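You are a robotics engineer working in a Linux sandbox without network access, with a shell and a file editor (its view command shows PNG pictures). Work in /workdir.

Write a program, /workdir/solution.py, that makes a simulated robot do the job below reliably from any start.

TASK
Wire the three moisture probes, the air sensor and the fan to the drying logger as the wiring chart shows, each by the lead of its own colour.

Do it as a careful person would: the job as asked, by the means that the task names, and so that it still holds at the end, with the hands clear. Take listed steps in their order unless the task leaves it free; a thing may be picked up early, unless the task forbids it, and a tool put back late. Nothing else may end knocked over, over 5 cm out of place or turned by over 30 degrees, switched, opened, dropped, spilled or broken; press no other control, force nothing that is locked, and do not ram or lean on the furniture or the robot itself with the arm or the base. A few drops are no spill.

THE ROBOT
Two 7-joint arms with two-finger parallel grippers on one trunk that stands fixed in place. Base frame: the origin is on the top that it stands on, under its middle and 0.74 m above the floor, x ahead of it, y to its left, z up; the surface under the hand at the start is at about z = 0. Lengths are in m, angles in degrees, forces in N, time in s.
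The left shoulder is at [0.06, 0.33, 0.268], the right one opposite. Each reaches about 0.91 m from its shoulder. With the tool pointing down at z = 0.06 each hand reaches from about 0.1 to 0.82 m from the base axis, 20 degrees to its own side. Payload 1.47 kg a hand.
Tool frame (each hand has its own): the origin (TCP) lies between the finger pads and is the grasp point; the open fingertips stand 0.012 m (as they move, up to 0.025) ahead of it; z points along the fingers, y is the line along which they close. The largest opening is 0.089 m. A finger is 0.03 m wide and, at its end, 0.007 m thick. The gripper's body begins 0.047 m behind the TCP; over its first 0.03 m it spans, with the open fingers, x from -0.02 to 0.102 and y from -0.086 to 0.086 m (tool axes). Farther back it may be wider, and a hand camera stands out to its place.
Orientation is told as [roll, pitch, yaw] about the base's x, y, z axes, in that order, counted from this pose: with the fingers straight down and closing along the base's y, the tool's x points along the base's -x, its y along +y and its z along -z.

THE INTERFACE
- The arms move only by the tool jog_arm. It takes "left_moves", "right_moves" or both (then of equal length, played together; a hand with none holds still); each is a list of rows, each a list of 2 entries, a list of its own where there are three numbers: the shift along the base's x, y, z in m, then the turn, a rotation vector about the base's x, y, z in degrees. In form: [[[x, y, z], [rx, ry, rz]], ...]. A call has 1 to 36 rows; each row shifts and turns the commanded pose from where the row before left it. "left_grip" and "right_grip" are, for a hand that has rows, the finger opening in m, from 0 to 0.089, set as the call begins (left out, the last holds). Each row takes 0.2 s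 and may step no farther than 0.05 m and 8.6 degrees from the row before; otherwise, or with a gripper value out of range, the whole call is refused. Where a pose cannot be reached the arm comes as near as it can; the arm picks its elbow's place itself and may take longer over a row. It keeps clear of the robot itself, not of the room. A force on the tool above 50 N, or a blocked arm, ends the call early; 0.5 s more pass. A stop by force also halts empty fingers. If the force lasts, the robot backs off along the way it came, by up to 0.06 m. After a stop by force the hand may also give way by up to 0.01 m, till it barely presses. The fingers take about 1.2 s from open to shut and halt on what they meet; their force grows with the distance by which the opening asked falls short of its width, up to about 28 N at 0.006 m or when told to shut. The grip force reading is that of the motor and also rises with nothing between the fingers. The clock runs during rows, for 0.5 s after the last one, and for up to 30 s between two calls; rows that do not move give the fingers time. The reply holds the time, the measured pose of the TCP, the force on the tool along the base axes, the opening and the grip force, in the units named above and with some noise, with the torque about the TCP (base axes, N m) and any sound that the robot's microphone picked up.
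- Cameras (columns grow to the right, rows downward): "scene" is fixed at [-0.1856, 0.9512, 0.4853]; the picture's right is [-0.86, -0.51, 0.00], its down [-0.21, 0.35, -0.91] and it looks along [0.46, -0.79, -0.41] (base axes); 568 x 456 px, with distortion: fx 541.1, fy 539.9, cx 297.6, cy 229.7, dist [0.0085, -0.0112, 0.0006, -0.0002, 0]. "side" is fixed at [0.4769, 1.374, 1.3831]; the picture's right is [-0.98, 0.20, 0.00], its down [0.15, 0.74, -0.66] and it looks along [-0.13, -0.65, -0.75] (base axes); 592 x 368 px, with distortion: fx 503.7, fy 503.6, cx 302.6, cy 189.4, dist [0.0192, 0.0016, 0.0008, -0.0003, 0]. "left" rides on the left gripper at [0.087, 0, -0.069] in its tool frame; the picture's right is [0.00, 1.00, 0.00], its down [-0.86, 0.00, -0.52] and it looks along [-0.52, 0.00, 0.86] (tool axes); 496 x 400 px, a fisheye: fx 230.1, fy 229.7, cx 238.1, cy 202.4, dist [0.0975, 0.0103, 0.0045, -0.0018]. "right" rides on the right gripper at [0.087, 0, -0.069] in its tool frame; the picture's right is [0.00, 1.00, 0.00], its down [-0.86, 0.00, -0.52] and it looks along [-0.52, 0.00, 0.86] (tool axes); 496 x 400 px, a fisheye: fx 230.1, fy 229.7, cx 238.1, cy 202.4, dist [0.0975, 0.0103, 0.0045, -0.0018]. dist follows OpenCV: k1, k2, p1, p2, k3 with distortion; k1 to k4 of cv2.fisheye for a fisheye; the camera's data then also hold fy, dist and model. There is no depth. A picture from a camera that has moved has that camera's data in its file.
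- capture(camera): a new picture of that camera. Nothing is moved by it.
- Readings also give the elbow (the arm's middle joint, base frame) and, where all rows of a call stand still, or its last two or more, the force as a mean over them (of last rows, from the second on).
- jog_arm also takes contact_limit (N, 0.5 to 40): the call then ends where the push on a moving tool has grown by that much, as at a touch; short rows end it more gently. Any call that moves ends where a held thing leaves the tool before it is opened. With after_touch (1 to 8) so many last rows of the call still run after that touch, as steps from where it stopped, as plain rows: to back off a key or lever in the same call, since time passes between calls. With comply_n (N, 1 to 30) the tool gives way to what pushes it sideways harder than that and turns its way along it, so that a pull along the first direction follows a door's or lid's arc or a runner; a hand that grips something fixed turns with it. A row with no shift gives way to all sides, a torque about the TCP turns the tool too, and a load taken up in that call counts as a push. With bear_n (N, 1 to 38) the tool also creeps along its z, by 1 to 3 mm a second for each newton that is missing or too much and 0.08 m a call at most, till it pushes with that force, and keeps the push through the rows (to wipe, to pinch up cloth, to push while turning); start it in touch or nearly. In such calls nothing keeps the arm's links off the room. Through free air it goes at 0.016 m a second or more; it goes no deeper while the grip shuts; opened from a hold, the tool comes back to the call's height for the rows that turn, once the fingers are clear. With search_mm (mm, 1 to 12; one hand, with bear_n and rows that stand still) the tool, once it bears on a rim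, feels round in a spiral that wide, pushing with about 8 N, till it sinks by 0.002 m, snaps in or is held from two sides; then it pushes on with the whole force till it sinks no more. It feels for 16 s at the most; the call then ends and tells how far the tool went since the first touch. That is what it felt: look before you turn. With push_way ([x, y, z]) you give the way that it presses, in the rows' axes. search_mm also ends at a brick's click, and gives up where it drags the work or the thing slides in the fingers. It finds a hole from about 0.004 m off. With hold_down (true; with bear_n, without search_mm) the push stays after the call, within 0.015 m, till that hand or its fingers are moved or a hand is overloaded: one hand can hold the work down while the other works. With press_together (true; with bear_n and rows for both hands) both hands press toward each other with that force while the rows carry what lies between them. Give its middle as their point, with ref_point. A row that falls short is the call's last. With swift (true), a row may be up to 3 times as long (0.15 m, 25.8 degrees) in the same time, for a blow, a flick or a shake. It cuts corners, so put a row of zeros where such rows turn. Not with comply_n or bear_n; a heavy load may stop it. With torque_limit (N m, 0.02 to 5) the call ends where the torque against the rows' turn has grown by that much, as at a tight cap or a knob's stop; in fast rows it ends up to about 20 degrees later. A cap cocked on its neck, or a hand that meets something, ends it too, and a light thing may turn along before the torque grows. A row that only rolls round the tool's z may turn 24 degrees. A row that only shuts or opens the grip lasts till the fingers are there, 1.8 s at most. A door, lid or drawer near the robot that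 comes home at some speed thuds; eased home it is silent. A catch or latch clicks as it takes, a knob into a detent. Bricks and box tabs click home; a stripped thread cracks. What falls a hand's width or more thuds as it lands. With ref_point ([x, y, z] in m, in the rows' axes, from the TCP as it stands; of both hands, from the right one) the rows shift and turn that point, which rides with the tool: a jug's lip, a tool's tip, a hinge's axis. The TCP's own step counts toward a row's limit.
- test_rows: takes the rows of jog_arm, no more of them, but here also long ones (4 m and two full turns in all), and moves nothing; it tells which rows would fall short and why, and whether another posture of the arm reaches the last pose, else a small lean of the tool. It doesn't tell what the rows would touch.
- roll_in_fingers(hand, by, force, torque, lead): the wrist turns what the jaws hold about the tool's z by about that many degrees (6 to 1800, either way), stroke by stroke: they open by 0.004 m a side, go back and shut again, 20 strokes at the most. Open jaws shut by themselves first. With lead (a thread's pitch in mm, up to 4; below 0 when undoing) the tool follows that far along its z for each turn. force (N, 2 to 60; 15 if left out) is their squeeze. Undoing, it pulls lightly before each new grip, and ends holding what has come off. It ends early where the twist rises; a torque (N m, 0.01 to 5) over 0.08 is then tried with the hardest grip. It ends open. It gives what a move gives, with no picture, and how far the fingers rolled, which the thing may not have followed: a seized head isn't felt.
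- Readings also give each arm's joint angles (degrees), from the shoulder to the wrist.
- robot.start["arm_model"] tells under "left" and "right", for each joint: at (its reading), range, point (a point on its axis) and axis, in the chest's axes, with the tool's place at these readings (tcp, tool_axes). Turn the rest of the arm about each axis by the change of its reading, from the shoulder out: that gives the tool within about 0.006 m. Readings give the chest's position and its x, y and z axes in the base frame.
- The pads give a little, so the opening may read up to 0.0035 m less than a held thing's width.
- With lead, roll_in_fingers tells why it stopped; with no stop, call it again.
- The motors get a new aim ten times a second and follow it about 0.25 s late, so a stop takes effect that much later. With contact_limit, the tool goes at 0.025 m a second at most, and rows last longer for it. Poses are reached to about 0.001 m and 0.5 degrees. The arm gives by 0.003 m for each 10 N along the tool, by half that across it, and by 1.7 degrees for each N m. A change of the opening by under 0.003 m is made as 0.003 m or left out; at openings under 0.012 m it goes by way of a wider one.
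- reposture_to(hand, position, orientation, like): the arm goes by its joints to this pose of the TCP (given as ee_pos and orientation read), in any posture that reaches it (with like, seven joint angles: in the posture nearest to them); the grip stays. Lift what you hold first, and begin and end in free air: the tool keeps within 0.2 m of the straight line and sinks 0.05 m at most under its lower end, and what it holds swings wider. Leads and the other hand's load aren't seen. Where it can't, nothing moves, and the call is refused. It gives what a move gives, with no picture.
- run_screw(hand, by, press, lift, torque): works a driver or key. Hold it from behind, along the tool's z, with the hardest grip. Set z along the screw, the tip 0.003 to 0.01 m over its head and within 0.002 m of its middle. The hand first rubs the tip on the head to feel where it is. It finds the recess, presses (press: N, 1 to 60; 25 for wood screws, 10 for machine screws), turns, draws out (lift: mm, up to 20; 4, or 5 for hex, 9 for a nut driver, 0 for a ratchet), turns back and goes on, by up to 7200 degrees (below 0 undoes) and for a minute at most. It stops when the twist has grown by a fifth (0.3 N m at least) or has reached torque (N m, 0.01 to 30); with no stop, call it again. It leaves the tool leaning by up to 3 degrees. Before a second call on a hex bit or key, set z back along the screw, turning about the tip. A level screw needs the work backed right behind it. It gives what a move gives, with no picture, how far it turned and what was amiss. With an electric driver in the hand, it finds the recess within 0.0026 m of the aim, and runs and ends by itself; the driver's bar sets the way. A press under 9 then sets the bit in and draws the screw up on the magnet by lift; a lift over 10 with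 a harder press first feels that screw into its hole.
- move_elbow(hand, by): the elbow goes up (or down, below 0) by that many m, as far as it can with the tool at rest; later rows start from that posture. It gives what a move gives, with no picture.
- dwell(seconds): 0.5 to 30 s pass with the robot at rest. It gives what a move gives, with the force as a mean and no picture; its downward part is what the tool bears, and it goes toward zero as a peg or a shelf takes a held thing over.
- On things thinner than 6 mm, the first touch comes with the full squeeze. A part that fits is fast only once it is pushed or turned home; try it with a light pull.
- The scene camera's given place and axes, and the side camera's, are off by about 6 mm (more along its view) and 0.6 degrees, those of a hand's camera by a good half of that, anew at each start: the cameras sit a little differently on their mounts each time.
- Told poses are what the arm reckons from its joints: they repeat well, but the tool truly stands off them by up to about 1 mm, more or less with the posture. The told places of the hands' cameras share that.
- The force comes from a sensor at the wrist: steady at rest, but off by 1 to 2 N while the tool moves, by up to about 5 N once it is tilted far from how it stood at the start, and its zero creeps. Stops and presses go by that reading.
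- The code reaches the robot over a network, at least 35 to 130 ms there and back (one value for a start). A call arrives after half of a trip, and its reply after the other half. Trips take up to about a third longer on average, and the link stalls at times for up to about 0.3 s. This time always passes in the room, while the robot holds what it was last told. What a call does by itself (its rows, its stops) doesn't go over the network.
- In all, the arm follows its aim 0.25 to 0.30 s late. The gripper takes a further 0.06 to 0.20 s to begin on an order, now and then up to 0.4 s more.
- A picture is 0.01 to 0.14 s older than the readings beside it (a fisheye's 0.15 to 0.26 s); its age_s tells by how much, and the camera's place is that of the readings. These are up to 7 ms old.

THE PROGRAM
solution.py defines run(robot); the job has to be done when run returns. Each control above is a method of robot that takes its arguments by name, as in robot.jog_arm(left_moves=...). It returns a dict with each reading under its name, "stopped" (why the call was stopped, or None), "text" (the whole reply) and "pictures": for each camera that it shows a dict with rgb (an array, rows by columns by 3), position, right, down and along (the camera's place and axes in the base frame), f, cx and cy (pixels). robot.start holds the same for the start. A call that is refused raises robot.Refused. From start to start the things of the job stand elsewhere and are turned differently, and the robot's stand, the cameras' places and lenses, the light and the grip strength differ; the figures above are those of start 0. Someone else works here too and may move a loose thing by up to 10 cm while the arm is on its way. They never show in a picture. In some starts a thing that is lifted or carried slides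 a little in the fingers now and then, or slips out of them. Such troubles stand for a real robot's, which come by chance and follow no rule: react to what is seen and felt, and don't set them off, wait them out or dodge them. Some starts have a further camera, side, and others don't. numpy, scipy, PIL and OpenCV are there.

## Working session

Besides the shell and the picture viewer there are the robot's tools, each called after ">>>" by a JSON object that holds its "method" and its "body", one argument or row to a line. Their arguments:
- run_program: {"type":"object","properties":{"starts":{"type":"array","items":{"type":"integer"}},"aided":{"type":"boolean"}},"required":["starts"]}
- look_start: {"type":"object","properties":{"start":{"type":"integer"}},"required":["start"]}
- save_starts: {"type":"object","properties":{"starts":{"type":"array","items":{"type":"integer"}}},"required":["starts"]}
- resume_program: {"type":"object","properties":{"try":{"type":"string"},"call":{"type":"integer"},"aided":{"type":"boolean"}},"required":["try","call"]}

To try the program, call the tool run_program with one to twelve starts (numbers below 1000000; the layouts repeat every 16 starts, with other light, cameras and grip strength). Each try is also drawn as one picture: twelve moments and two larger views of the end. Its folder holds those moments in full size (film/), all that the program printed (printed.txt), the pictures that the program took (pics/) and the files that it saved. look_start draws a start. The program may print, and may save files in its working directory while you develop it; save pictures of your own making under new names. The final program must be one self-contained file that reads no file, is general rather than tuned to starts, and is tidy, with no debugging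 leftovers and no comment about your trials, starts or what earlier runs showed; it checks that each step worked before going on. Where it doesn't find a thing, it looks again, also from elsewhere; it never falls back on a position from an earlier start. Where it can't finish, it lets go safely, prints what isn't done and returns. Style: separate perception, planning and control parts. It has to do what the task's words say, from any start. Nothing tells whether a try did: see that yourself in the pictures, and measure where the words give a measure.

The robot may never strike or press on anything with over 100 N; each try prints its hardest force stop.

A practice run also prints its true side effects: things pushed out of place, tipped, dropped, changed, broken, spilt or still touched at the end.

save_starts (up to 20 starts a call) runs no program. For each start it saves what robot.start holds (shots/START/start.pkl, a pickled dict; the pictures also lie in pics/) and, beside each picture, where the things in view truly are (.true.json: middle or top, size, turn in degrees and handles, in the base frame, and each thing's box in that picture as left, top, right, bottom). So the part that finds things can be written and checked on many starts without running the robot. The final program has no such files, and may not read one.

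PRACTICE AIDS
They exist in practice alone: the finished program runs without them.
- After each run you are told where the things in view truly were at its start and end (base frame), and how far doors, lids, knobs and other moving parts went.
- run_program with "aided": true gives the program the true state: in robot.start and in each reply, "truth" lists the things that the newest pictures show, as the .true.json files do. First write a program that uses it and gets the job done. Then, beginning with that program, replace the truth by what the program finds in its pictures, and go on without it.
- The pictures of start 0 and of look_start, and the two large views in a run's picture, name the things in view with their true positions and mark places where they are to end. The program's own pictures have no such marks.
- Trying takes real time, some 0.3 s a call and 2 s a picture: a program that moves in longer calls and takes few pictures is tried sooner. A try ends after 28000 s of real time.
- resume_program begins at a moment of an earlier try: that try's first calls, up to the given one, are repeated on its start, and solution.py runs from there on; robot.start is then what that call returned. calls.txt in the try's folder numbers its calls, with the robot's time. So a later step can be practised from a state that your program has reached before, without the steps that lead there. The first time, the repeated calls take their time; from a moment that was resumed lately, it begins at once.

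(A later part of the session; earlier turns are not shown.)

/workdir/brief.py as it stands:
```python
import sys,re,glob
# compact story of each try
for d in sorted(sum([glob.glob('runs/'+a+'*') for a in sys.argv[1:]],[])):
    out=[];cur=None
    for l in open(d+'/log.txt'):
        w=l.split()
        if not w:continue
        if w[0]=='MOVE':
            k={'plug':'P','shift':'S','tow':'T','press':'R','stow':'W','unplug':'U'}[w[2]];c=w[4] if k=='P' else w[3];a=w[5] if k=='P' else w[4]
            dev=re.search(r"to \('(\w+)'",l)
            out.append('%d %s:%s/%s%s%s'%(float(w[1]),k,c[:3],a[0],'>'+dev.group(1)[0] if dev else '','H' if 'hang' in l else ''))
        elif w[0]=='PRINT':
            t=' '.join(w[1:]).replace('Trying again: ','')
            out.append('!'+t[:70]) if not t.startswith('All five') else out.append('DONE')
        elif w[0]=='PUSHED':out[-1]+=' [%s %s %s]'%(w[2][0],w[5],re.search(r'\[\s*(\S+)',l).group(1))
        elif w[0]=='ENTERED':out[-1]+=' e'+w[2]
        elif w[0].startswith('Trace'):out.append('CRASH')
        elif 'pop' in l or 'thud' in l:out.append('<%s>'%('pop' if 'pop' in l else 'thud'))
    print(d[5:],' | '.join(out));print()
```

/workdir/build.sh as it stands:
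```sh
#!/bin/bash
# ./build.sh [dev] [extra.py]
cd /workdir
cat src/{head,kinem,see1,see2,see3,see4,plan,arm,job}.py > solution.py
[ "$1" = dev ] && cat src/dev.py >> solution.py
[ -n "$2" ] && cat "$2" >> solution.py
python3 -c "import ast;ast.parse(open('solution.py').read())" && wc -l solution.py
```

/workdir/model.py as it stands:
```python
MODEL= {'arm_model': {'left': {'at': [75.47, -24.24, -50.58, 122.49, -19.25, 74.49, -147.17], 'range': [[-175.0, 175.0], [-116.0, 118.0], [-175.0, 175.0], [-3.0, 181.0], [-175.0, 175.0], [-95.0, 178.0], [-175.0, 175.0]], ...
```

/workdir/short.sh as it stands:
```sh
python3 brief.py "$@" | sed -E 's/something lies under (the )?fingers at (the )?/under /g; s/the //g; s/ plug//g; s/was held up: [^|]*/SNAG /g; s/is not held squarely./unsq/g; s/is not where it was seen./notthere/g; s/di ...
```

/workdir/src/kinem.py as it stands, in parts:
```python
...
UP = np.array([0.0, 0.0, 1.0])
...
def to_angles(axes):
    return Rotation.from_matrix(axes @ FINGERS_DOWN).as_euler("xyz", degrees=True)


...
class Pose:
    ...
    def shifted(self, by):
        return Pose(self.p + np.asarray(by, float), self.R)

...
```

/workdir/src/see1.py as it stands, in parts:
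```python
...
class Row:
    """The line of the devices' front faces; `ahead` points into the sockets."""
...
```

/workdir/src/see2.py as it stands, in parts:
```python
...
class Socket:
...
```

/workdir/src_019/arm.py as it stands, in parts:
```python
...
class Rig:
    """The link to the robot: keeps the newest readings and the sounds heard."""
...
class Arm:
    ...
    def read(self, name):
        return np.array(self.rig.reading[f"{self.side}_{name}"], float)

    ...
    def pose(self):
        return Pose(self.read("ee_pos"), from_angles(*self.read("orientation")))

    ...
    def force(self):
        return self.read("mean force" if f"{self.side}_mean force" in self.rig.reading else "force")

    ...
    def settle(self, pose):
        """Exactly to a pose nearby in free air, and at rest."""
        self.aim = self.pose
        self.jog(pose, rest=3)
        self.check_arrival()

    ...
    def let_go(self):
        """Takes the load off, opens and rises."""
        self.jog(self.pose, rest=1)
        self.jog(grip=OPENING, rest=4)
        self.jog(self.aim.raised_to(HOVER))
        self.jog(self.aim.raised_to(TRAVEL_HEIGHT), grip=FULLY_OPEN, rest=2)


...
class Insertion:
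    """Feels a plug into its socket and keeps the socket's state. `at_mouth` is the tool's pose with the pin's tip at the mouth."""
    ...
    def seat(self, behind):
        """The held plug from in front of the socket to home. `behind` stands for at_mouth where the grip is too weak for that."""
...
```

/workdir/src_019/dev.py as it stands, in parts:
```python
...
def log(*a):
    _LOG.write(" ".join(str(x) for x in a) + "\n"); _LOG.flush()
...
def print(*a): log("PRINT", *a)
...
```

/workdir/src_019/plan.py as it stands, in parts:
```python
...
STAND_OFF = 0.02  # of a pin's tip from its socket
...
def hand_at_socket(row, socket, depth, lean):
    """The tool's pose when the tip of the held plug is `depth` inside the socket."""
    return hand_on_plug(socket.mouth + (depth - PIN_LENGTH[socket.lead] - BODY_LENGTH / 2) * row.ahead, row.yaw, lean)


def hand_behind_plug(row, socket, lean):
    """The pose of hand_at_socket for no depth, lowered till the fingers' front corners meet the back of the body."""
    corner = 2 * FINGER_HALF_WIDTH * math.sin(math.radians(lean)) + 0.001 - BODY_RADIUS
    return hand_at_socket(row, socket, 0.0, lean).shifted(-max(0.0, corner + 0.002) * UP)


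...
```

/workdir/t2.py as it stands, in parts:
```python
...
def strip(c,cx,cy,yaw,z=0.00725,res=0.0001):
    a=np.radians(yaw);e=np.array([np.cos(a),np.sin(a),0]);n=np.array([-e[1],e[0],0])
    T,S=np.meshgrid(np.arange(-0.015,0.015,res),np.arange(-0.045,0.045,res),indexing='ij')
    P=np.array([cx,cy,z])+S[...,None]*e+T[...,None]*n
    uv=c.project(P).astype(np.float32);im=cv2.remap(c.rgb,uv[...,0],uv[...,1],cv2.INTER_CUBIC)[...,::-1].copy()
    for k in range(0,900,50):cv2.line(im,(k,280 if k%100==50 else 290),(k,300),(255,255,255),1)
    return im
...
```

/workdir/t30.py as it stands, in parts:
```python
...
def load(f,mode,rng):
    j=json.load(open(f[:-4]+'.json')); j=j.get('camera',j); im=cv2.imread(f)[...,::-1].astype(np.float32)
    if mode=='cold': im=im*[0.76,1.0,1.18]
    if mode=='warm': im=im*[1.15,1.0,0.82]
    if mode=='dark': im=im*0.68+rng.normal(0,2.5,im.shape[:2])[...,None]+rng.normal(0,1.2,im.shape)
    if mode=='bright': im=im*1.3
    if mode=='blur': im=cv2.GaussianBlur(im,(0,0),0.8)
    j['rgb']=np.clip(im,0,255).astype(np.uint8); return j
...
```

>>> {"method": "run_program", "body": {
  "starts": [169,258,203,146,148,222,160,237]
}}

```text
start 169: the program ran to its end; ended at 2191 s after 1081 calls; force stops 0; side effects: none; picture: runs/029_start169/film.png
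truly, at the start (base frame, m): blue lead middle [0.136, 0.578, 0.003]; blue plug middle [0.254, 0.584, 0.007], turned -119.0 degrees; blue plug middle [0.193, 0.474, 0.007], turned -119.0 degrees; white lead middle [0.23, 0.369, 0.003]; white plug middle [0.328, 0.435, 0.007], turned -88.0 degrees; white plug middle [0.332, 0.309, 0.007], turned -88.0 degrees; red lead middle [0.219, 0.095, 0.003]; red plug middle [0.318, 0.159, 0.007], turned -90.0 degrees; red plug middle [0.32, 0.032, 0.007], turned -89.0 degrees; black lead middle [0.265, 0.127, 0.004]; black plug middle [0.348, 0.201, 0.007], turned -83.0 degrees; black plug middle [0.362, 0.074, 0.007], turned -84.0 degrees; yellow lead middle [0.138, -0.115, 0.003]; yellow plug middle [0.246, -0.065, 0.007], turned -97.0 degrees; yellow plug middle [0.229, -0.19, 0.007], turned -97.0 degrees; wiring chart middle [0.633, 0.026, 0.169], turned -84.0 degrees
truly, at the end (base frame, m): blue lead middle [0.303, 0.363, 0.027]; blue plug middle [0.395, 0.485, 0.045], turned -90.0 degrees; blue plug middle [0.395, 0.288, 0.045], turned 90.0 degrees; white lead middle [0.284, 0.088, 0.022]; white plug middle [0.395, 0.0, 0.045], turned 90.0 degrees; white plug middle [0.395, 0.156, 0.045], turned -90.0 degrees; red lead middle [0.282, 0.415, 0.022]; red plug middle [0.395, 0.58, 0.045], turned 90.0 degrees; red plug middle [0.395, 0.244, 0.045], turned -90.0 degrees; black lead middle [0.291, -0.006, 0.021]; black plug middle [0.383, -0.12, 0.045], turned 90.0 degrees; black plug middle [0.385, 0.112, 0.045], turned -90.0 degrees; yellow lead middle [0.292, 0.323, 0.028]; yellow plug middle [0.395, 0.2, 0.045], turned -90.0 degrees; yellow plug middle [0.395, 0.39, 0.045], turned -90.0 degrees

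start 258: the program ran to its end; ended at 2717 s after 1365 calls; force stops 0; side effects: none; picture: runs/029_start258/film.png
truly, at the start (base frame, m): blue lead middle [0.164, 0.027, 0.003]; blue plug middle [0.256, 0.102, 0.007], turned -83.0 degrees; blue plug middle [0.271, -0.023, 0.007], turned -83.0 degrees; white lead middle [0.187, -0.145, 0.003]; white plug middle [0.284, -0.077, 0.007], turned -87.0 degrees; white plug middle [0.291, -0.202, 0.007], turned -87.0 degrees; red lead middle [0.208, -0.303, 0.003]; red plug middle [0.306, -0.236, 0.007], turned -88.0 degrees; red plug middle [0.31, -0.362, 0.007], turned -88.0 degrees; black lead middle [0.213, -0.511, 0.005]; black plug middle [0.279, -0.424, 0.007], turned -71.0 degrees; black plug middle [0.32, -0.543, 0.008], turned -73.0 degrees; yellow lead middle [0.219, -0.609, 0.003]; yellow plug middle [0.337, -0.609, 0.007], turned -124.0 degrees; yellow plug middle [0.27, -0.717, 0.007], turned -123.0 degrees
truly, at the end (base frame, m): blue lead middle [0.294, -0.113, 0.014]; blue plug middle [0.395, -0.015, 0.045], turned -90.0 degrees; blue plug middle [0.395, -0.212, 0.045], turned -90.0 degrees; white lead middle [0.288, -0.412, 0.022]; white plug middle [0.395, -0.5, 0.045], turned 90.0 degrees; white plug middle [0.395, -0.344, 0.045], turned -90.0 degrees; red lead middle [0.288, -0.089, 0.02]; red plug middle [0.395, 0.08, 0.045], turned -90.0 degrees; red plug middle [0.395, -0.256, 0.045], turned -90.0 degrees; black lead middle [0.29, -0.508, 0.021]; black plug middle [0.385, -0.62, 0.045], turned 90.0 degrees; black plug middle [0.385, -0.388, 0.045], turned -90.0 degrees; yellow lead middle [0.307, -0.164, 0.032]; yellow plug middle [0.395, -0.11, 0.045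], turned -90.0 degrees; yellow plug middle [0.395, -0.3, 0.045], turned -90.0 degrees

start 203: the program ran to its end; ended at 2098 s after 997 calls; force stops 0; side effects: none; picture: runs/029_start203/film.png
truly, at the start (base frame, m): blue lead middle [0.238, 0.228, 0.003]; blue plug middle [0.356, 0.235, 0.007], turned -119.0 degrees; blue plug middle [0.295, 0.125, 0.007], turned -119.0 degrees; white lead middle [0.166, -0.005, 0.003]; white plug middle [0.275, 0.042, 0.007], turned -99.0 degrees; white plug middle [0.256, -0.082, 0.007], turned -99.0 degrees; red lead middle [0.22, -0.191, 0.003]; red plug middle [0.319, -0.126, 0.007], turned -89.0 degrees; red plug middle [0.321, -0.252, 0.007], turned -89.0 degrees; black lead middle [0.229, -0.388, 0.003]; black plug middle [0.312, -0.316, 0.007], turned -84.0 degrees; black plug middle [0.325, -0.442, 0.007], turned -84.0 degrees; yellow lead middle [0.126, -0.501, 0.003]; yellow plug middle [0.241, -0.477, 0.007], turned -110.0 degrees; yellow plug middle [0.203, -0.589, 0.007], turned -107.0 degrees; wiring chart middle [0.624, -0.368, 0.169], turned -100.0 degrees
truly, at the end (base frame, m): blue lead middle [0.286, -0.012, 0.021]; blue plug middle [0.395, -0.112, 0.045], turned 90.0 degrees; blue plug middle [0.395, 0.085, 0.045], turned -90.0 degrees; white lead middle [0.291, -0.34, 0.036]; white plug middle [0.395, -0.4, 0.045], turned -90.0 degrees; white plug middle [0.395, -0.244, 0.045], turned -90.0 degrees; red lead middle [0.289, -0.003, 0.033]; red plug middle [0.395, -0.156, 0.045], turned 90.0 degrees; red plug middle [0.395, 0.18, 0.045], turned -90.0 degrees; black lead middle [0.291, -0.406, 0.02]; black plug middle [0.385, -0.52, 0.045], turned 90.0 degrees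; black plug middle [0.385, -0.288, 0.045], turned -90.0 degrees; yellow lead middle [0.301, -0.068, 0.028]; yellow plug middle [0.395, -0.01, 0.045], turned 90.0 degrees; yellow plug middle [0.395, -0.2, 0.045], turned -90.0 degrees

start 146: the program ran to its end; ended at 2562 s after 1327 calls; force stops 0; side effects: none; picture: runs/029_start146/film.png
truly, at the start (base frame, m): blue lead middle [0.164, 0.027, 0.003]; blue plug middle [0.256, 0.102, 0.007], turned -83.0 degrees; blue plug middle [0.271, -0.023, 0.007], turned -83.0 degrees; white lead middle [0.187, -0.145, 0.003]; white plug middle [0.284, -0.077, 0.007], turned -87.0 degrees; white plug middle [0.291, -0.202, 0.007], turned -87.0 degrees; red lead middle [0.208, -0.303, 0.003]; red plug middle [0.306, -0.236, 0.007], turned -88.0 degrees; red plug middle [0.31, -0.362, 0.007], turned -88.0 degrees; black lead middle [0.213, -0.511, 0.005]; black plug middle [0.279, -0.424, 0.007], turned -71.0 degrees; black plug middle [0.32, -0.543, 0.008], turned -73.0 degrees; yellow lead middle [0.219, -0.609, 0.003]; yellow plug middle [0.337, -0.609, 0.007], turned -124.0 degrees; yellow plug middle [0.27, -0.717, 0.007], turned -123.0 degrees
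truly, at the end (base frame, m): blue lead middle [0.295, -0.112, 0.014]; blue plug middle [0.395, -0.015, 0.045], turned -90.0 degrees; blue plug middle [0.395, -0.212, 0.045], turned -90.0 degrees; white lead middle [0.289, -0.412, 0.022]; white plug middle [0.395, -0.5, 0.045], turned 90.0 degrees; white plug middle [0.395, -0.344, 0.045], turned -90.0 degrees; red lead middle [0.289, -0.088, 0.02]; red plug middle [0.395, 0.08, 0.045], turned -90.0 degrees; red plug middle [0.395, -0.256, 0.045], turned -90.0 degrees; black lead middle [0.29, -0.509, 0.022]; black plug middle [0.385, -0.62, 0.045], turned 90.0 degrees; black plug middle [0.385, -0.388, 0.045], turned -90.0 degrees; yellow lead middle [0.308, -0.164, 0.032]; yellow plug middle [0.395, -0.11, 0.045], turned -90.0 degrees; yellow plug middle [0.395, -0.3, 0.045], turned -90.0 degrees

start 148: the program ran to its end; ended at 2542 s after 1235 calls; force stops 0; side effects: none; picture: runs/029_start148/film.png
truly, at the start (base frame, m): blue lead middle [0.262, 0.417, 0.003]; blue plug middle [0.377, 0.445, 0.007], turned -108.0 degrees; blue plug middle [0.338, 0.326, 0.007], turned -108.0 degrees; white lead middle [0.189, 0.172, 0.003]; white plug middle [0.291, 0.231, 0.007], turned -92.0 degrees; white plug middle [0.287, 0.105, 0.007], turned -92.0 degrees; red lead middle [0.232, 0.016, 0.003]; red plug middle [0.335, 0.066, 0.007], turned -96.0 degrees; red plug middle [0.328, -0.057, 0.007], turned -98.0 degrees; black lead middle [0.228, -0.042, 0.003]; black plug middle [0.319, 0.021, 0.007], turned -88.0 degrees; black plug middle [0.316, -0.104, 0.007], turned -91.0 degrees; yellow lead middle [0.206, -0.19, 0.003]; yellow plug middle [0.324, -0.181, 0.007], turned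 -118.0 degrees; yellow plug middle [0.265, -0.292, 0.007], turned -118.0 degrees; wiring chart middle [0.621, -0.082, 0.169], turned -106.0 degrees
truly, at the end (base frame, m): blue lead middle [0.289, 0.187, 0.023]; blue plug middle [0.395, 0.285, 0.045], turned -90.0 degrees; blue plug middle [0.395, 0.088, 0.045], turned -90.0 degrees; white lead middle [0.294, -0.121, 0.015]; white plug middle [0.395, -0.044, 0.045], turned -90.0 degrees; white plug middle [0.395, -0.2, 0.045], turned -90.0 degrees; red lead middle [0.294, 0.246, 0.031]; red plug middle [0.395, 0.38, 0.045], turned 90.0 degrees; red plug middle [0.395, 0.044, 0.045], turned -90.0 degrees; black lead middle [0.315, -0.259, 0.022]; black plug middle [0.385, -0.32, 0.045], turned -90.0 degrees; black plug middle [0.385, -0.088, 0.045], turned 90.0 degrees; yellow lead middle [0.286, 0.086, 0.022]; yellow plug middle [0.395, 0.0, 0.045], turned -90.0 degrees; yellow plug middle [0.395, 0.19, 0.045], turned -90.0 degrees

start 222: the program ran to its end; ended at 2108 s after 1073 calls; force stops 0; side effects: none; picture: runs/029_start222/film.png
truly, at the start (base frame, m): blue lead middle [0.123, 0.031, 0.003]; blue plug middle [0.214, 0.106, 0.007], turned -83.0 degrees; blue plug middle [0.231, -0.019, 0.007], turned -83.0 degrees; white lead middle [0.189, -0.147, 0.003]; white plug middle [0.283, -0.074, 0.007], turned -84.0 degrees; white plug middle [0.296, -0.2, 0.007], turned -84.0 degrees; red lead middle [0.217, -0.305, 0.003]; red plug middle [0.314, -0.236, 0.007], turned -87.0 degrees; red plug middle [0.321, -0.362, 0.007], turned -87.0 degrees; black lead middle [0.151, -0.486, 0.003]; black plug middle [0.21, -0.394, 0.007], turned -68.0 degrees; black plug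 middle [0.258, -0.51, 0.007], turned -68.0 degrees; yellow lead middle [0.277, -0.75, 0.003]; yellow plug middle [0.343, -0.652, 0.007], turned -66.0 degrees; yellow plug middle [0.394, -0.767, 0.007], turned -66.0 degrees
truly, at the end (base frame, m): blue lead middle [0.294, -0.112, 0.014]; blue plug middle [0.395, -0.015, 0.045], turned -90.0 degrees; blue plug middle [0.395, -0.212, 0.045], turned -90.0 degrees; white lead middle [0.271, -0.444, 0.055]; white plug middle [0.395, -0.5, 0.045], turned 90.0 degrees; white plug middle [0.395, -0.344, 0.045], turned -90.0 degrees; red lead middle [0.293, -0.088, 0.02]; red plug middle [0.395, 0.08, 0.045], turned -90.0 degrees; red plug middle [0.395, -0.256, 0.045], turned -90.0 degrees; black lead middle [0.288, -0.508, 0.021]; black plug middle [0.385, -0.62, 0.044], turned 90.0 degrees; black plug middle [0.385, -0.388, 0.045], turned -90.0 degrees; yellow lead middle [0.289, -0.188, 0.026]; yellow plug middle [0.395, -0.3, 0.045], turned -90.0 degrees; yellow plug middle [0.395, -0.11, 0.045], turned -90.0 degrees

start 160: the program ran to its end; ended at 2505 s after 1220 calls; force stops 0; side effects: none; picture: runs/029_start160/film.png
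truly, at the start (base frame, m): blue lead middle [0.164, 0.521, 0.003]; blue plug middle [0.256, 0.596, 0.007], turned -83.0 degrees; blue plug middle [0.271, 0.471, 0.007], turned -83.0 degrees; white lead middle [0.226, 0.359, 0.003]; white plug middle [0.319, 0.432, 0.007], turned -84.0 degrees; white plug middle [0.332, 0.307, 0.007], turned -84.0 degrees; red lead middle [0.214, 0.202, 0.003]; red plug middle [0.316, 0.263, 0.007], turned -91.0 degrees; red plug middle [0.312, 0.137, 0.007], turned -91.0 degrees; black lead middle [0.147, 0.05, 0.003]; black plug middle [0.235, 0.115, 0.007], turned -89.0 degrees; black plug middle [0.238, -0.011, 0.007], turned -89.0 degrees; yellow lead middle [0.352, -0.121, 0.003]; yellow plug middle [0.474, -0.076, 0.007], turned -108.0 degrees; yellow plug middle [0.436, -0.196, 0.007], turned -108.0 degrees; wiring chart middle [0.67, 0.048, 0.169], turned -88.0 degrees
truly, at the end (base frame, m): blue lead middle [0.299, 0.355, 0.025]; blue plug middle [0.395, 0.485, 0.045], turned -90.0 degrees; blue plug middle [0.395, 0.288, 0.045], turned 90.0 degrees; white lead middle [0.284, 0.072, 0.016]; white plug middle [0.395, 0.156, 0.045], turned -90.0 degrees; white plug middle [0.395, 0.0, 0.045], turned -90.0 degrees; red lead middle [0.282, 0.395, 0.03]; red plug middle [0.395, 0.244, 0.045], turned -90.0 degrees; red plug middle [0.395, 0.58, 0.045], turned -90.0 degrees; black lead middle [0.299, -0.002, 0.021]; black plug middle [0.385, -0.12, 0.045], turned 90.0 degrees; black plug middle [0.385, 0.112, 0.045], turned -90.0 degrees; yellow lead middle [0.292, 0.292, 0.025]; yellow plug middle [0.395, 0.39, 0.045], turned 90.0 degrees; yellow plug middle [0.395, 0.2, 0.045], turned 90.0 degrees

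start 237: the program ran to its end; ended at 2828 s after 1447 calls; force stops 0; side effects: none; picture: runs/029_start237/film.png
truly, at the start (base frame, m): blue lead middle [0.121, 0.486, 0.003]; blue plug middle [0.178, 0.59, 0.007], turned -61.0 degrees; blue plug middle [0.239, 0.479, 0.007], turned -61.0 degrees; white lead middle [0.239, 0.371, 0.003]; white plug middle [0.345, 0.423, 0.007], turned -96.0 degrees; white plug middle [0.333, 0.298, 0.007], turned -96.0 degrees; red lead middle [0.238, 0.195, 0.003]; red plug middle [0.338, 0.26, 0.007], turned -89.0 degrees; red plug middle [0.34, 0.134, 0.007], turned -89.0 degrees; black lead middle [0.157, 0.066, 0.003]; black plug middle [0.219, 0.156, 0.007], turned -69.0 degrees; black plug middle [0.263, 0.039, 0.007], turned -69.0 degrees; yellow lead middle [0.229, -0.182, 0.003]; yellow plug middle [0.303, -0.09, 0.007], turned -71.0 degrees; yellow plug middle [0.344, -0.209, 0.007], turned -71.0 degrees; wiring chart middle [0.649, 0.106, 0.169], turned -83.0 degrees
truly, at the end (base frame, m): blue lead middle [0.306, 0.355, 0.019]; blue plug middle [0.395, 0.485, 0.045], turned -90.0 degrees; blue plug middle [0.395, 0.288, 0.045], turned 90.0 degrees; white lead middle [0.29, 0.082, 0.021]; white plug middle [0.395, 0.0, 0.045], turned 90.0 degrees; white plug middle [0.395, 0.156, 0.045], turned -90.0 degrees; red lead middle [0.291, 0.387, 0.032]; red plug middle [0.395, 0.244, 0.045], turned -90.0 degrees; red plug middle [0.395, 0.58, 0.045], turned 90.0 degrees; black lead middle [0.296, -0.043, 0.025]; black plug middle [0.385, -0.12, 0.045], turned -90.0 degrees; black plug middle [0.384, 0.112, 0.045], turned 90.0 degrees; yellow lead middle [0.299, 0.327, 0.029];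 yellow plug middle [0.395, 0.39, 0.045], turned 90.0 degrees; yellow plug middle [0.395, 0.2, 0.045], turned -90.0 degrees
```

```bash
cd /workdir && rm -rf src_020 && cp -r src src_020 && bash short.sh 020
```

```text
(no output)
```

```bash
cd /workdir && bash short.sh 029; grep -h "heard" runs/029*/log.txt | grep -o "heard: [a-z ,]*" | sort | uniq -c
```

```text
029_start146 194 W:whi/rH!right arm fell short.|282 W:whi/lH|422 P:blu/r>lH ok|615 P:blu/r>b ok|737 P:yel/r>lH ok|925 P:yel/r>y!yellow NOSOCK|1242 P:yel/l>y ok|1366 P:red/r>lH ok|1606 P:red/l>r ok|1726 P:bla/r>lH okR|1970 P:bla/r>b okR|2126 S:whi/l|2206 P:whi/r>lH ok|2421 P:whi/r>w ok|DONE

029_start148 !A view is left out: REFUSED|211 W:whi/rH|387 P:yel/r>lH ok|589 P:yel/l>y ok|735 P:blu/l>lH ok|937 P:blu/l>b ok|1076 P:red/r>lH ok|1263 P:red/l>r ok|1462 P:bla/r>lH ok|1631 P:bla/r>b e3.9 [F 13.3 -21.9] [F -12.4 -0.7]|1782 U:bla/r>l|<pop>|1867 P:bla/l>lH ok|2044 P:bla/r>b ok|2203 P:whi/r>lH ok|2394 P:whi/r>w ok|DONE

029_start160 !A view is left out: REFUSED|179 W:red/lH|342 T:yel/r|436 P:yel/l>lH!yellow unsq|527 P:yel/l>yH!yellow unsq|623 P:bla/l>lH ok|800 S:bla/r|886 P:bla/r>b ok|1018 P:yel/l>lH ok|1203 P:yel/l>y ok|1406 P:whi/l>lH ok|1618 P:whi/l>w ok|1744 P:blu/l>bH ok|1950 P:blu/l>l ok|2119 P:red/l>rH ok|2329 P:red/l>l ok|DONE

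029_start169 !A view is left out: REFUSED|175 W:whi/lH|325 P:blu/l>bH ok|514 P:blu/l>l ok|677 P:yel/l>lH ok|871 P:yel/l>y ok|1039 P:red/l>lH ok|1252 P:red/l>r ok|1411 P:bla/l>lH ok|1589 P:bla/r>b ok|1698 S:whi/l|1821 P:whi/l>lH ok|2018 P:whi/l>w okR|DONE

029_start203 214 W:red/lH|373 P:bla/r>lH ok|566 P:bla/r>b ok|689 P:whi/r>lH ok|886 P:whi/r>w ok|1046 P:blu/l>bH ok|1235 P:blu/r>l ok|1369 P:red/l>rH ok|1574 P:red/r>l ok|1721 P:yel/r>lH ok|1934 P:yel/r>y ok|DONE

029_start222 204 W:whi/lH|340 P:blu/r>lH ok|532 P:blu/r>b ok|667 P:red/r>lH ok|884 P:red/l>r ok|1007 P:yel/r>lH ok|1201 P:yel/r>y ok|1363 P:bla/r>lH ok|1558 P:bla/r>b ok|1681 S:whi/l|1760 P:whi/r>lH ok|1961 P:whi/r>w ok|DONE

029_start237 179 W:red/lH|340 P:bla/l>lH ok|526 P:bla/r>b e4.1 [F 12.0 -23.7] [F -12.2 -1.3]|661 P:bla/l>b!left hand was held up.|729 U:bla/l>l|<pop>|820 P:bla/l>lH ok|1003 S:bla/l|1091 P:bla/r>b ok|1222 P:whi/l>lH okR|1465 P:whi/r>w ok|1593 P:blu/l>bH ok|1778 P:blu/l>l ok|2009 P:red/l>rH ok|2235 P:red/l>l ok|2423 P:yel/r>lH ok|2642 P:yel/l>y ok|DONE

029_start258 201 W:whi/rH!right arm fell short.|280 W:whi/lH|435 P:blu/r>lH ok|635 P:blu/r>b ok|782 P:yel/r>lH ok|1003 P:yel/r>y!yellow NOSOCK|1326 P:yel/l>y ok|1466 P:red/r>lH ok|1752 P:red/l>r ok|1888 P:bla/r>lH ok|2084 P:bla/r>b ok|2209 S:whi/l|2293 P:whi/r>lH ok|2520 P:whi/r>w okR|DONE

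      2 heard: pop
     82 heard: snap
```

```bash
cd /workdir && awk '/ENTERED black/{n++} n==2{print; m++} m>22{exit}' runs/029_start169/log.txt | cut -c1-190; grep -n "MOVE.*black" runs/029_start169/log.txt | cut -c1-160; grep "PROT black" runs/029_start169/log.txt | tr '\n' ' '
```

```text
ENTERED black 4.2
    jog r 1636.5 [0.3674, -0.12, 0.0673] [0.0, -22.0, 0.2] F [-2.4, 1.26, -0.35] w 0.0143 [50, -5, -17, 158, -58, 15, -93]   
    jog r 1637.8 [0.3685, -0.1201, 0.0674] [0.0, -21.8, 0.3] F [-3.95, 1.64, -0.93] w 0.0143 [50, -5, -17, 158, -58, 15, -94]   
    jog r 1639.2 [0.3696, -0.1197, 0.0669] [0.1, -21.9, -0.1] F [-6.49, 0.57, 0.73] w 0.0143 [49, -5, -17, 158, -58, 15, -93]   
    jog r 1640.6 [0.3697, -0.1199, 0.067] [0.2, -21.8, 0.0] F [-4.79, 2.25, -2.38] w 0.0143 [49, -5, -17, 158, -58, 15, -93]   
    jog r 1642.0 [0.3696, -0.1198, 0.067] [0.2, -21.8, -0.1] F [-5.76, 1.76, -0.44] w 0.0143 [49, -5, -17, 158, -58, 15, -93]   
    jog r 1643.4 [0.3702, -0.1197, 0.0663] [-0.4, -21.7, 0.3] F [-8.84, 0.61, 0.42] w 0.0143 [50, -5, -17, 158, -57, 16, -94]   
    jog r 1644.8 [0.371, -0.12, 0.0662] [0.1, -21.8, 0.4] F [-11.0, 0.62, -0.06] w 0.0143 [49, -5, -17, 158, -58, 15, -94]   
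    jog r 1646.1 [0.3716, -0.1198, 0.0654] [-0.3, -21.6, 0.3] F [-12.35, 0.84, -1.39] w 0.0143 [49, -4, -17, 157, -57, 15, -94]   
    jog r 1647.5 [0.3721, -0.1199, 0.0651] [-0.3, -21.5, 0.3] F [-15.72, 0.31, 0.79] w 0.0143 [49, -4, -17, 157, -57, 15, -94]   
    jog r 1648.9 [0.372, -0.12, 0.065] [0.1, -21.9, 0.1] F [-13.83, 1.53, -1.91] w 0.0143 [49, -4, -17, 157, -59, 15, -93]   
    jog r 1650.3 [0.3732, -0.1199, 0.0647] [0.0, -21.8, 0.2] F [-16.84, 0.83, 0.22] w 0.0143 [49, -4, -17, 157, -58, 14, -93]   
    jog r 1651.6 [0.3767, -0.12, 0.0651] [0.1, -22.0, 0.0] F [-15.01, 1.72, -1.48] w 0.0143 [49, -4, -17, 157, -59, 14, -93]   ['heard: snap']
    jog r 1653.0 [0.3767, -0.12, 0.0651] [0.1, -21.9, 0.0] F [-19.43, -0.65, 2.89] w 0.0143 [49, -4, -17, 157, -58, 14, -93]   
    jog r 1654.4 [0.3768, -0.12, 0.0652] [0.1, -21.8, 0.1] F [-16.59, 1.83, -1.95] w 0.0143 [49, -4, -17, 157, -58, 14, -94]   
    jog r 1655.8 [0.3768, -0.12, 0.0652] [0.0, -21.7, 0.1] F [-21.89, -0.25, 1.97] w 0.0143 [49, -4, -17, 157, -58, 14, -94]   
    jog r 1657.2 [0.3767, -0.12, 0.065] [0.0, -22.2, 0.2] F [-22.05, 1.98, -0.73] w 0.0143 [49, -4, -17, 157, -59, 14, -92]   
PUSHED black True (24.0, 0.012) 13.5 [-22.5   0.9   0.1]
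    jog r 1658.2 [0.3767, -0.12, 0.0652] [0.1, -21.9, 0.0] F [-0.1, 1.4, -3.3] w 0.0143 [49, -4, -17, 157, -58, 14, -93]   
    jog r 1659.9 [0.3767, -0.12, 0.0652] [0.1, -21.9, 0.0] F [-0.37, 1.46, -0.84] w 0.0258 [49, -4, -17, 157, -58, 14, -93] {'right_grip': 0.026}  
    jog r 1660.9 [0.3767, -0.12, 0.0651] [0.1, -21.9, 0.0] F [0.3, 1.1, -0.5] w 0.0258 [49, -4, -17, 157, -58, 14, -93]   
    jog r 1662.3 [0.3767, -0.12, 0.0651] [0.1, -21.9, 0.0] F [0.36, 1.07, -0.53] w 0.0258 [49, -4, -17, 157, -58, 14, -93] {'right_grip': 0.026}  
    jog r 1663.3 [0.376, -0.1198, 0.1204] [0.2, -21.9, 0.0] F [0.5, 0.9, -0.7] w 0.0258 [52, -16, -17, 158, -43, 25, -108]   
770:MOVE 1411.9 plug in black left lean 0.0 at [0.3506 0.0667 0.026 ] to ('logger', array([0.3995, 0.112 , 0.0449])) hang [ 0.3197 -0.0403  0.68  ]
863:MOVE 1589.6 plug in black right lean 22.0 at [ 0.2594 -0.0324  0.0298] to ('black', array([ 0.3999, -0.12  ,  0.0449]))  [ 0.3432 -0.1201  0.0675]
PROT black logger 27.9 PROT black logger 27.9 PROT black black 30.9 PROT black logger 28.9 PROT black black 29.9 PROT black logger 28.9 PROT black black 29.9 PROT black logger 28.9 PROT black black 29.9 
```

```bash
cd /workdir && grep -h "^PUSHED" runs/0{16,19,29}_*/log.txt | awk '$3=="True" && $4 ~ /24.0/ {c=($2=="black")?"black":"jack"; d=$6-((c=="black")?9.5:30); printf "%s %d\n", c, d+0.5+100-100}' | sort | uniq -c | tr '\n' ';'; echo; show(){ awk -v t="MOVE $2" 'index($0,t)==1{f=1; print} f&&/ENTERED/{g=1} g{print} g&&/0.089/{exit}' runs/$1/log.txt | sed -E 's/ \[-?[0-9]+, -?[0-9]+, -?[0-9]+, -?[0-9]+, -?[0-9]+, -?[0-9]+, -?[0-9]+\]//; s/    jog //' | cut -c1-135; }; show 029_start237 526; show 029_start148 1631
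```

```text
      6 black 0;     14 black 1;     17 black 2;      3 black 3;      4 black 4;      1 black 5;      1 black 6;      7 jack 0;     47 jack 1;     83 jack 2;     38 jack 3;     10 jack 4;      1 jack 5;
MOVE 526.2 plug in black right lean 22.0 at [ 0.2579 -0.0151  0.0298] to ('black', array([ 0.4001, -0.1204,  0.0448]))  [ 0.3433 -0.120
ENTERED black 4.1
r 584.0 [0.3674, -0.1202, 0.066] [-0.1, -21.7, 0.1] F [-9.1, 1.03, 0.42] w 0.0144   
r 585.4 [0.3679, -0.1203, 0.0661] [-0.2, -21.5, 0.3] F [-11.54, 1.75, 0.52] w 0.0144   
r 586.8 [0.3683, -0.1202, 0.0651] [0.1, -21.6, 0.0] F [-14.17, 0.94, 0.62] w 0.0144   
r 588.2 [0.3688, -0.1203, 0.0645] [-0.2, -21.8, 0.5] F [-16.73, 1.26, 0.37] w 0.0144   
r 589.7 [0.3693, -0.1201, 0.0642] [-0.1, -21.5, 0.0] F [-18.53, 1.3, 0.16] w 0.0144   
r 591.1 [0.3698, -0.1203, 0.0633] [-0.2, -21.7, 0.2] F [-20.9, 2.14, -0.78] w 0.0144   
r 592.5 [0.3703, -0.1202, 0.0624] [-0.3, -21.6, 0.2] F [-22.34, 1.47, -0.47] w 0.0144   
r 594.0 [0.3707, -0.1202, 0.0622] [-0.1, -21.4, 0.2] F [-23.32, 0.8, -0.82] w 0.0144   
r 595.4 [0.3713, -0.1202, 0.0617] [-0.2, -21.8, 0.3] F [-24.14, 1.36, -0.39] w 0.0144   
r 596.9 [0.3724, -0.1202, 0.0616] [0.1, -21.6, 0.0] F [-24.72, 1.42, -0.77] w 0.0144   
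r 598.3 [0.3724, -0.1202, 0.0616] [0.1, -21.6, 0.0] F [-24.73, 1.48, -0.85] w 0.0144   
r 599.7 [0.3732, -0.12, 0.0612] [0.0, -21.6, -0.1] F [-24.49, 0.18, -0.28] w 0.0144   
r 601.1 [0.3733, -0.1201, 0.061] [0.1, -22.1, 0.1] F [-24.42, 2.02, -1.28] w 0.0144   
r 602.6 [0.3743, -0.1203, 0.0606] [0.0, -22.2, 0.0] F [-24.24, 0.76, -0.89] w 0.0144   
r 604.0 [0.3753, -0.12, 0.0607] [-0.1, -21.6, 0.1] F [-24.52, 0.51, -0.56] w 0.0144   
PUSHED black False (24.0, 0.012) 12.0 [-23.7  -0.6  -0.3]
r 605.0 [0.3753, -0.1199, 0.0606] [0.1, -21.8, -0.4] F [-0.9, 1.7, -2.7] w 0.0144   
r 606.8 [0.3749, -0.1199, 0.0614] [0.1, -21.8, -0.4] F [-0.66, 1.1, -0.51] w 0.0259 {'right_grip': 0.026}  
r 609.4 [0.3336, -0.1199, 0.0613] [0.4, -22.2, -0.5] F [-0.6, 1.2, 0.1] w 0.0259 {'contact_limit': 4.0}  
r 611.6 [0.3334, -0.1201, 0.0612] [0.4, -22.2, -0.5] F [-0.57, 1.12, -0.05] w 0.01 {'right_grip': 0.0095}  
r 614.2 [0.3469, -0.1204, 0.0617] [0.7, -22.7, -0.7] F [-0.5, 1.2, -0.1] w 0.01 {'contact_limit': 4.0}  
r 615.4 [0.3467, -0.1204, 0.0616] [0.6, -22.7, -0.7] F [-0.51, 1.17, -0.07] w 0.01   
r 616.9 [0.3496, -0.1199, 0.0628] [0.4, -22.2, -0.6] F [-0.57, 1.29, -0.01] w 0.01   
r 618.3 [0.3511, -0.1202, 0.0627] [0.5, -22.2, -0.5] F [-1.86, 2.13, 0.68] w 0.0104   
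PUSHED black False (42.0, -0.012499999999999997) -12.2 [-1.3  1.   0.7]
r 619.1 [0.3494, -0.12, 0.0637] [0.7, -22.7, -0.7] F [-0.6, 1.1, -0.1] w 0.01   
r 620.1 [0.3498, -0.1201, 0.0646] [1.0, -23.1, -0.8] F [-0.5, 1.2, -0.1] w 0.01   
r 622.0 [0.3499, -0.1201, 0.0646] [1.0, -23.1, -0.8] F [-0.49, 1.19, -0.08] w 0.0259 {'right_grip': 0.026}  
r 623.1 [0.35, -0.12, 0.1211] [1.0, -23.1, -0.8] F [-0.8, 1.3, -0.2] w 0.0259   
r 624.8 [0.3497, -0.1204, 0.2204] [1.0, -23.1, -1.1] F [-0.84, 0.93, 0.17] w 0.0888 {'right_grip': 0.089}  
MOVE 1631.3 plug in black right lean 22.0 at [ 0.2824 -0.2218  0.0298] to ('black', array([ 0.3988, -0.32  ,  0.0452]))  [ 0.3421 -0.31
ENTERED black 3.9
r 1684.9 [0.366, -0.3192, 0.0679] [-0.1, -21.7, -0.2] F [-4.96, -0.56, 1.73] w 0.0143   
r 1686.3 [0.3663, -0.3198, 0.068] [0.3, -21.5, 0.3] F [-6.86, 1.09, 1.45] w 0.0143   
r 1687.7 [0.3674, -0.3194, 0.0675] [-0.2, -21.7, -0.1] F [-7.19, 0.35, -0.04] w 0.0143   
r 1689.2 [0.3679, -0.3198, 0.0672] [0.1, -21.9, 0.3] F [-11.23, -0.16, 2.67] w 0.0143   
r 1690.6 [0.3683, -0.3196, 0.0674] [0.0, -21.7, -0.1] F [-8.39, 0.44, 0.23] w 0.0143   
r 1692.0 [0.3682, -0.3199, 0.0666] [0.3, -21.6, -0.2] F [-12.86, 0.17, 2.25] w 0.0143   
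r 1693.4 [0.3683, -0.3199, 0.0666] [0.2, -21.5, 0.0] F [-13.11, -0.38, -0.06] w 0.0143   
r 1694.9 [0.3692, -0.3199, 0.0658] [0.2, -21.3, -0.1] F [-15.22, 0.08, 0.32] w 0.0143   
r 1696.3 [0.3696, -0.3197, 0.065] [0.0, -21.6, 0.1] F [-17.71, 0.36, 0.84] w 0.0143   
r 1697.7 [0.3703, -0.3198, 0.0645] [0.0, -21.3, 0.2] F [-19.7, 0.41, -0.26] w 0.0143   
r 1699.1 [0.3715, -0.32, 0.0635] [0.0, -21.7, 0.3] F [-20.87, 0.61, 1.37] w 0.0143   
r 1700.6 [0.3723, -0.32, 0.0633] [-0.1, -21.7, 0.1] F [-21.72, 0.22, 0.23] w 0.0143   
r 1702.1 [0.3723, -0.32, 0.0633] [-0.1, -21.7, 0.1] F [-21.66, 0.23, 0.09] w 0.0143   
r 1703.5 [0.3739, -0.3198, 0.063] [-0.1, -21.6, 0.0] F [-22.03, 0.38, -0.34] w 0.0143   
r 1704.9 [0.3754, -0.3201, 0.0624] [0.3, -21.6, -0.1] F [-21.76, 0.04, -0.34] w 0.0143   
PUSHED black False (24.0, 0.012) 13.3 [-21.9  -0.6  -1.3]
r 1706.0 [0.3754, -0.3202, 0.0625] [0.4, -21.5, 0.0] F [2.1, 1.9, -3.0] w 0.0143   
r 1708.2 [0.3754, -0.3202, 0.0624] [0.4, -21.5, 0.0] F [0.34, 0.6, 1.37] w 0.026 {'right_grip': 0.026}  
r 1710.8 [0.3324, -0.3195, 0.062] [0.1, -22.3, 0.1] F [0.5, 0.4, 1.0] w 0.026 {'contact_limit': 4.0}  
r 1713.0 [0.3323, -0.3195, 0.0619] [0.1, -22.2, 0.1] F [0.48, 0.47, 1.08] w 0.0099 {'right_grip': 0.0095}  
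r 1715.8 [0.3437, -0.3198, 0.0623] [0.1, -22.3, 0.1] F [-0.4, -0.3, 1.6] w 0.0099 {'contact_limit': 4.0} stopped in row 10 (right hand)
r 1717.0 [0.3437, -0.3197, 0.0623] [0.1, -22.3, 0.1] F [0.03, -0.44, 1.61] w 0.0099   
r 1718.5 [0.3445, -0.32, 0.0621] [0.1, -22.2, 0.1] F [-0.86, 0.13, 1.92] w 0.0103   
r 1719.9 [0.3475, -0.3199, 0.0631] [0.1, -22.3, 0.1] F [-0.36, 0.32, 2.39] w 0.0099   
r 1721.3 [0.3497, -0.3195, 0.0643] [-0.2, -21.8, 0.2] F [-0.19, -0.01, 1.51] w 0.0099   
PUSHED black False (42.0, -0.012499999999999997) -12.4 [-0.7 -0.5  0.4]
r 1722.2 [0.3474, -0.3197, 0.0641] [-0.2, -21.8, 0.2] F [0.5, 0.3, 1.2] w 0.0099   
r 1723.2 [0.3474, -0.3197, 0.064] [-0.1, -21.8, 0.2] F [0.4, 0.2, 1.2] w 0.0099   
r 1725.0 [0.3474, -0.3197, 0.064] [-0.2, -21.8, 0.2] F [0.41, 0.27, 1.21] w 0.026 {'right_grip': 0.026}  
r 1726.0 [0.3471, -0.3202, 0.1203] [-0.2, -21.8, 0.2] F [0.3, 0.2, 1.0] w 0.026   
r 1727.7 [0.347, -0.3195, 0.2207] [0.1, -21.8, 0.0] F [0.01, 0.65, 1.69] w 0.0884 {'right_grip': 0.089}  
```

```bash
cd /workdir && cat > t33.py <<'E'
import numpy as np, glob, re, sys
for f in sorted(glob.glob(sys.argv[1]+'/log.txt')):
    for mv in open(f).read().split('\nMOVE ')[1:]:
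        head=mv.split('\n')[0]
        if 'plug in black' not in head or 'ENTERED' not in mv: continue
        seg=mv.split('ENTERED')[1].split('PUSHED')
        P=np.array([eval(x) for x in re.findall(r'jog \w [\d.]+ (\[[^]]*\])',seg[0])])
        e=seg[1].split('\n')[0].split()
        print(f[5:-8][-3:],re.search(r'lean (\d+)',head).group(1),head.split()[4][0],'dz%.1f'%((P[:,2].min()-P[0,2])*1000),'d'+e[4],'F'+e[5].strip('[-') if e[5]!='[' else e[6],'' if e[1]=='True' else 'NOSNAP',end=' | ')
E
python3 t33.py 'runs/0[12][69]_*'
```

```text
t32 0 l dz0.0 d9.2 F17.6  | t32 22 r dz-0.9 d13.0 F20.4  | t33 0 r dz-0.6 d11.7 F18.6  | t33 22 r dz-0.1 d11.1 F17.3  | t34 0 r dz-0.3 d11.3 F20.2  | t34 22 r dz-0.4 d11.3 F18.6  | t36 0 r dz-0.1 d10.4 F23.9  | t36 22 r dz-2.4 d13.8 F24.3  | t37 0 r dz0.0 d10.9 F23.9  | t37 22 r dz-1.0 d10.6 F23.8  | t38 22 r dz-3.3 d9.3 F22.9  | t38 22 r dz-0.1 d11.3 F25.4  | t39 0 l dz-0.1 d9.3 F23.1  | t39 22 r dz-0.6 d10.9 F17.5  | t41 0 l dz-0.2 d10.1 F15.8  | t41 22 r dz-0.1 d12.4 F17.1  | t35 0 r dz-0.1 d11.3 F18.6  | t35 22 r dz-0.3 d11.7 F20.9  | t40 0 r dz-0.3 d11.1 F18.8  | t40 22 r dz-1.2 d12.2 F21.9  | t42 0 l dz-0.3 d10.0 F16.1  | t42 22 r dz-0.7 d11.7 F16.7  | t43 22 r dz0.0 d8.3 F25.5 NOSNAP | t43 0 r dz-0.2 d11.1 F24.1  | t44 0 r dz-0.3 d10.0 F20.6  | t44 22 r dz-1.1 d12.9 F23.2  | t45 0 l dz-0.4 d11.9 F17.4  | t45 22 r dz-1.2 d11.5 F17.5  | t46 0 r dz-0.1 d11.1 F16.  | t46 22 r dz-2.1 d13.4 F18.7  | t47 0 r dz-0.2 d10.8 F23.1  | t47 22 r dz-2.1 d8.5 F24.6 NOSNAP | 146 0 r dz-0.1 d5.7 F25. NOSNAP | 146 22 r dz-3.8 d11.5 F24.3 NOSNAP | 148 0 r dz-0.4 d11.1 F24.5  | 148 22 r dz-5.5 d13.3 F21.9 NOSNAP | 148 0 l dz0.0 d10.7 F24.  | 148 22 r dz-0.2 d11.3 F23.2  | 160 0 l dz-0.1 d10.2 F16.9  | 160 22 r dz-3.2 d14.5 F20.5  | 169 0 l dz-0.2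 d10.2 F19.1  | 169 22 r dz-2.6 d13.5 F22.5  | 203 0 r dz-0.1 d10.7 F19.4  | 203 22 r dz-0.3 d11.1 F17.4  | 222 0 r dz-0.4 d9.9 F22.3  | 222 22 r dz-1.6 d15.0 F24.4  | 237 0 l dz0.0 d10.0 F23.  | 237 22 r dz-5.4 d12.0 F23.7 NOSNAP | 237 0 l dz-0.1 d9.4 F29.3  | 237 22 r dz-1.4 d10.8 F24.1  | 258 0 r dz-0.2 d9.8 F21.8  | 258 22 r dz-0.6 d11.9 F18.5  | 
```

```bash
cd /workdir && for r in "237 526" "148 1631"; do set -- $r; awk -v t="MOVE $2" 'index($0,t)==1{f=1} f&&/TAKEN/{print} f{a[n++]=$0} f&&/ENTERED/{for(i=n-12;i<n;i++)print a[i]; exit}' runs/029_start$1/log.txt | cut -c1-120; python3 -c "
import pickle;b=pickle.load(open('runs/029_start$1/bench.pkl','rb'));print(b['row'],b['sockets'][-1]['mouth'].tolist())"; done; grep -E " 5[67][0-9]\.[0-9] s" runs/029_start237/calls.txt | tr '\n' ';';  grep -E " 16[67][0-9]\.[0-9] s" runs/029_start148/calls.txt | tr '\n' ';'
```

```text
TAKEN 0.2 0.0144
    jog r 568.1 [0.3434, -0.1201, 0.0675] [-0.3, -22.2, 0.5] F [-0.5, 1.1, -0.1] w 0.0144 [46, -9, -11, 161, -59, 17, -9
    jog r 569.5 [0.3435, -0.1202, 0.0673] [0.2, -22.0, -0.2] F [-0.58, 1.39, -0.18] w 0.0144 [46, -9, -11, 162, -59, 16,
    jog r 571.6 [0.3585, -0.1207, 0.0671] [0.2, -22.0, -0.2] F [-0.79, 1.11, -0.24] w 0.0144 [46, -7, -12, 160, -59, 15,
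    jog r 574.4 [0.3652, -0.1207, 0.0667] [0.1, -21.7, 0.0] F [-1.3, 1.0, -0.2] w 0.0144 [45, -6, -13, 159, -58, 15, -93
    jog r 575.6 [0.3649, -0.1208, 0.0672] [0.3, -22.0, -0.1] F [-1.21, 1.12, -1.24] w 0.0144 [45, -6, -13, 159, -58, 15,
    jog r 577.0 [0.3655, -0.1204, 0.0668] [0.2, -21.8, -0.3] F [-5.78, 0.59, 1.23] w 0.0144 [45, -6, -13, 158, -58, 15, 
    jog r 578.5 [0.3655, -0.1204, 0.0669] [0.3, -21.7, -0.3] F [-3.47, 1.79, -1.45] w 0.0144 [45, -6, -13, 158, -57, 15,
    jog r 579.9 [0.3655, -0.1204, 0.0662] [-0.1, -21.8, 0.1] F [-8.85, 0.84, 2.04] w 0.0144 [45, -5, -13, 158, -58, 15, 
    jog r 581.3 [0.3661, -0.1203, 0.0665] [-0.1, -21.7, 0.1] F [-7.03, 1.89, -0.89] w 0.0144 [45, -5, -13, 158, -57, 15,
    jog r 582.7 [0.3674, -0.1202, 0.0661] [-0.1, -21.7, 0.1] F [-9.21, 1.02, 0.53] w 0.0144 [45, -5, -13, 158, -57, 15, 
POKED black False (15.0, 0.0038) 4.1 [-8.4 -0.1  0.8]
ENTERED black 4.1
(array([0.40019319, 0.        , 0.        ]), -0.006401443352233085) [0.4000658699236412, -0.12038921777061837, 0.04477759370175029]
TAKEN 0.0 0.0143
    jog r 1662.5 [0.285, -0.2203, 0.0298] [-0.2, -21.8, 4.1] F [0.25, 0.41, 1.38] w 0.0143 [-28, -14, 52, 164, -144, -5,
TAKEN 0.0 0.0143
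    jog r 1667.0 [0.2821, -0.2218, 0.1202] [0.1, -22.3, 4.1] F [0.1, 0.6, 0.9] w 0.0143 [-19, -35, 38, 160, -147, -30, -
    jog r 1672.4 [0.3415, -0.3199, 0.1194] [-0.1, -22.3, -0.1] F [0.0, 0.4, 1.1] w 0.0143 [-28, -20, 21, 154, -157, -24,
    jog r 1675.1 [0.341, -0.32, 0.0672] [-0.1, -22.2, -0.1] F [0.2, 0.5, 1.3] w 0.0143 [-23, -11, 16, 158, -154, -12, -3
    jog r 1676.5 [0.3422, -0.3198, 0.0684] [-0.1, -22.3, -0.1] F [0.29, 0.44, 1.25] w 0.0143 [-23, -11, 16, 157, -154, -
    jog r 1678.5 [0.3566, -0.3197, 0.068] [-0.1, -22.3, -0.1] F [0.14, 0.64, 0.95] w 0.0143 [-29, -8, 23, 154, -155, -12
    jog r 1681.0 [0.3652, -0.3195, 0.0685] [0.0, -21.9, -0.1] F [-2.7, 2.0, 1.7] w 0.0143 [-35, -7, 30, 152, -158, -13, 
    jog r 1682.2 [0.3652, -0.3196, 0.0685] [0.0, -21.9, -0.1] F [-2.82, 1.29, 1.52] w 0.0143 [-35, -7, 30, 152, -158, -1
    jog r 1683.7 [0.366, -0.3192, 0.0679] [-0.1, -21.7, -0.2] F [-4.83, -0.52, 1.75] w 0.0143 [-37, -6, 32, 152, -158, -
POKED black False (15.0, 0.0038) 3.9 [-5.  -1.2  0.8]
ENTERED black 3.9
(array([0.39927075, 0.        , 0.        ]), -0.023957341767692375) [0.39883053489090725, -0.3199563511128695, 0.045231376345895836]
281 565.1 s jog_arm;282 568.1 s jog_arm;283 569.5 s jog_arm;284 571.6 s jog_arm;285 574.4 s jog_arm;286 575.6 s jog_arm;287 577.0 s jog_arm;288 578.5 s jog_arm;289 579.9 s jog_arm;803 1660.3 s jog_arm;804 1662.5 s jog_arm;805 1667.0 s jog_arm;806 1672.4 s jog_arm;807 1675.1 s jog_arm;808 1676.5 s jog_arm;809 1678.5 s jog_arm;
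```

```bash
cd /workdir && cat model.py > x_black.py && cat >> x_black.py <<'E'
_jog = Arm.jog
def _j(self, *a, **k):
    out = _jog(self, *a, **k); log("AIM", (self.aim.p * 1000).round(1), to_angles(self.aim.R).round(1), "POSE", (self.pose.p * 1000).round(1), to_angles(self.pose.R).round(1), "F", self.force.round(1), "T", self.read("torque"), self.width); return out
Arm.jog = _j
def run(robot):
    class R:
        Refused = robot.Refused
        start = {**robot.start, **MODEL}
        def __getattr__(s, k): return getattr(robot, k)
    rig = Rig(R()); arm = Arm(rig, "right")
    mouth, higher = ([0.40007, -0.12039, 0.04478], 0.0002) if arm.pose.p[1] > -0.2 else ([0.39883, -0.31996, 0.04523], 0.0)
    row = Row(np.array([mouth[0], 0.0, 0.0]), 0.0); socket = Socket(np.array(mouth), "black", None, "black")
    at_mouth = hand_at_socket(row, socket, 0.0, 22.0).shifted(higher * UP)
    try:
        arm.settle(at_mouth.shifted(-STAND_OFF * row.ahead))
        Insertion(arm, row, socket, at_mouth).seat(hand_behind_plug(row, socket, 22.0))
    except Exception: log(traceback.format_exc())
    log("STATE", socket.state)
    arm.let_go()
E
./build.sh dev x_black.py
```

```text
1684 solution.py
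```

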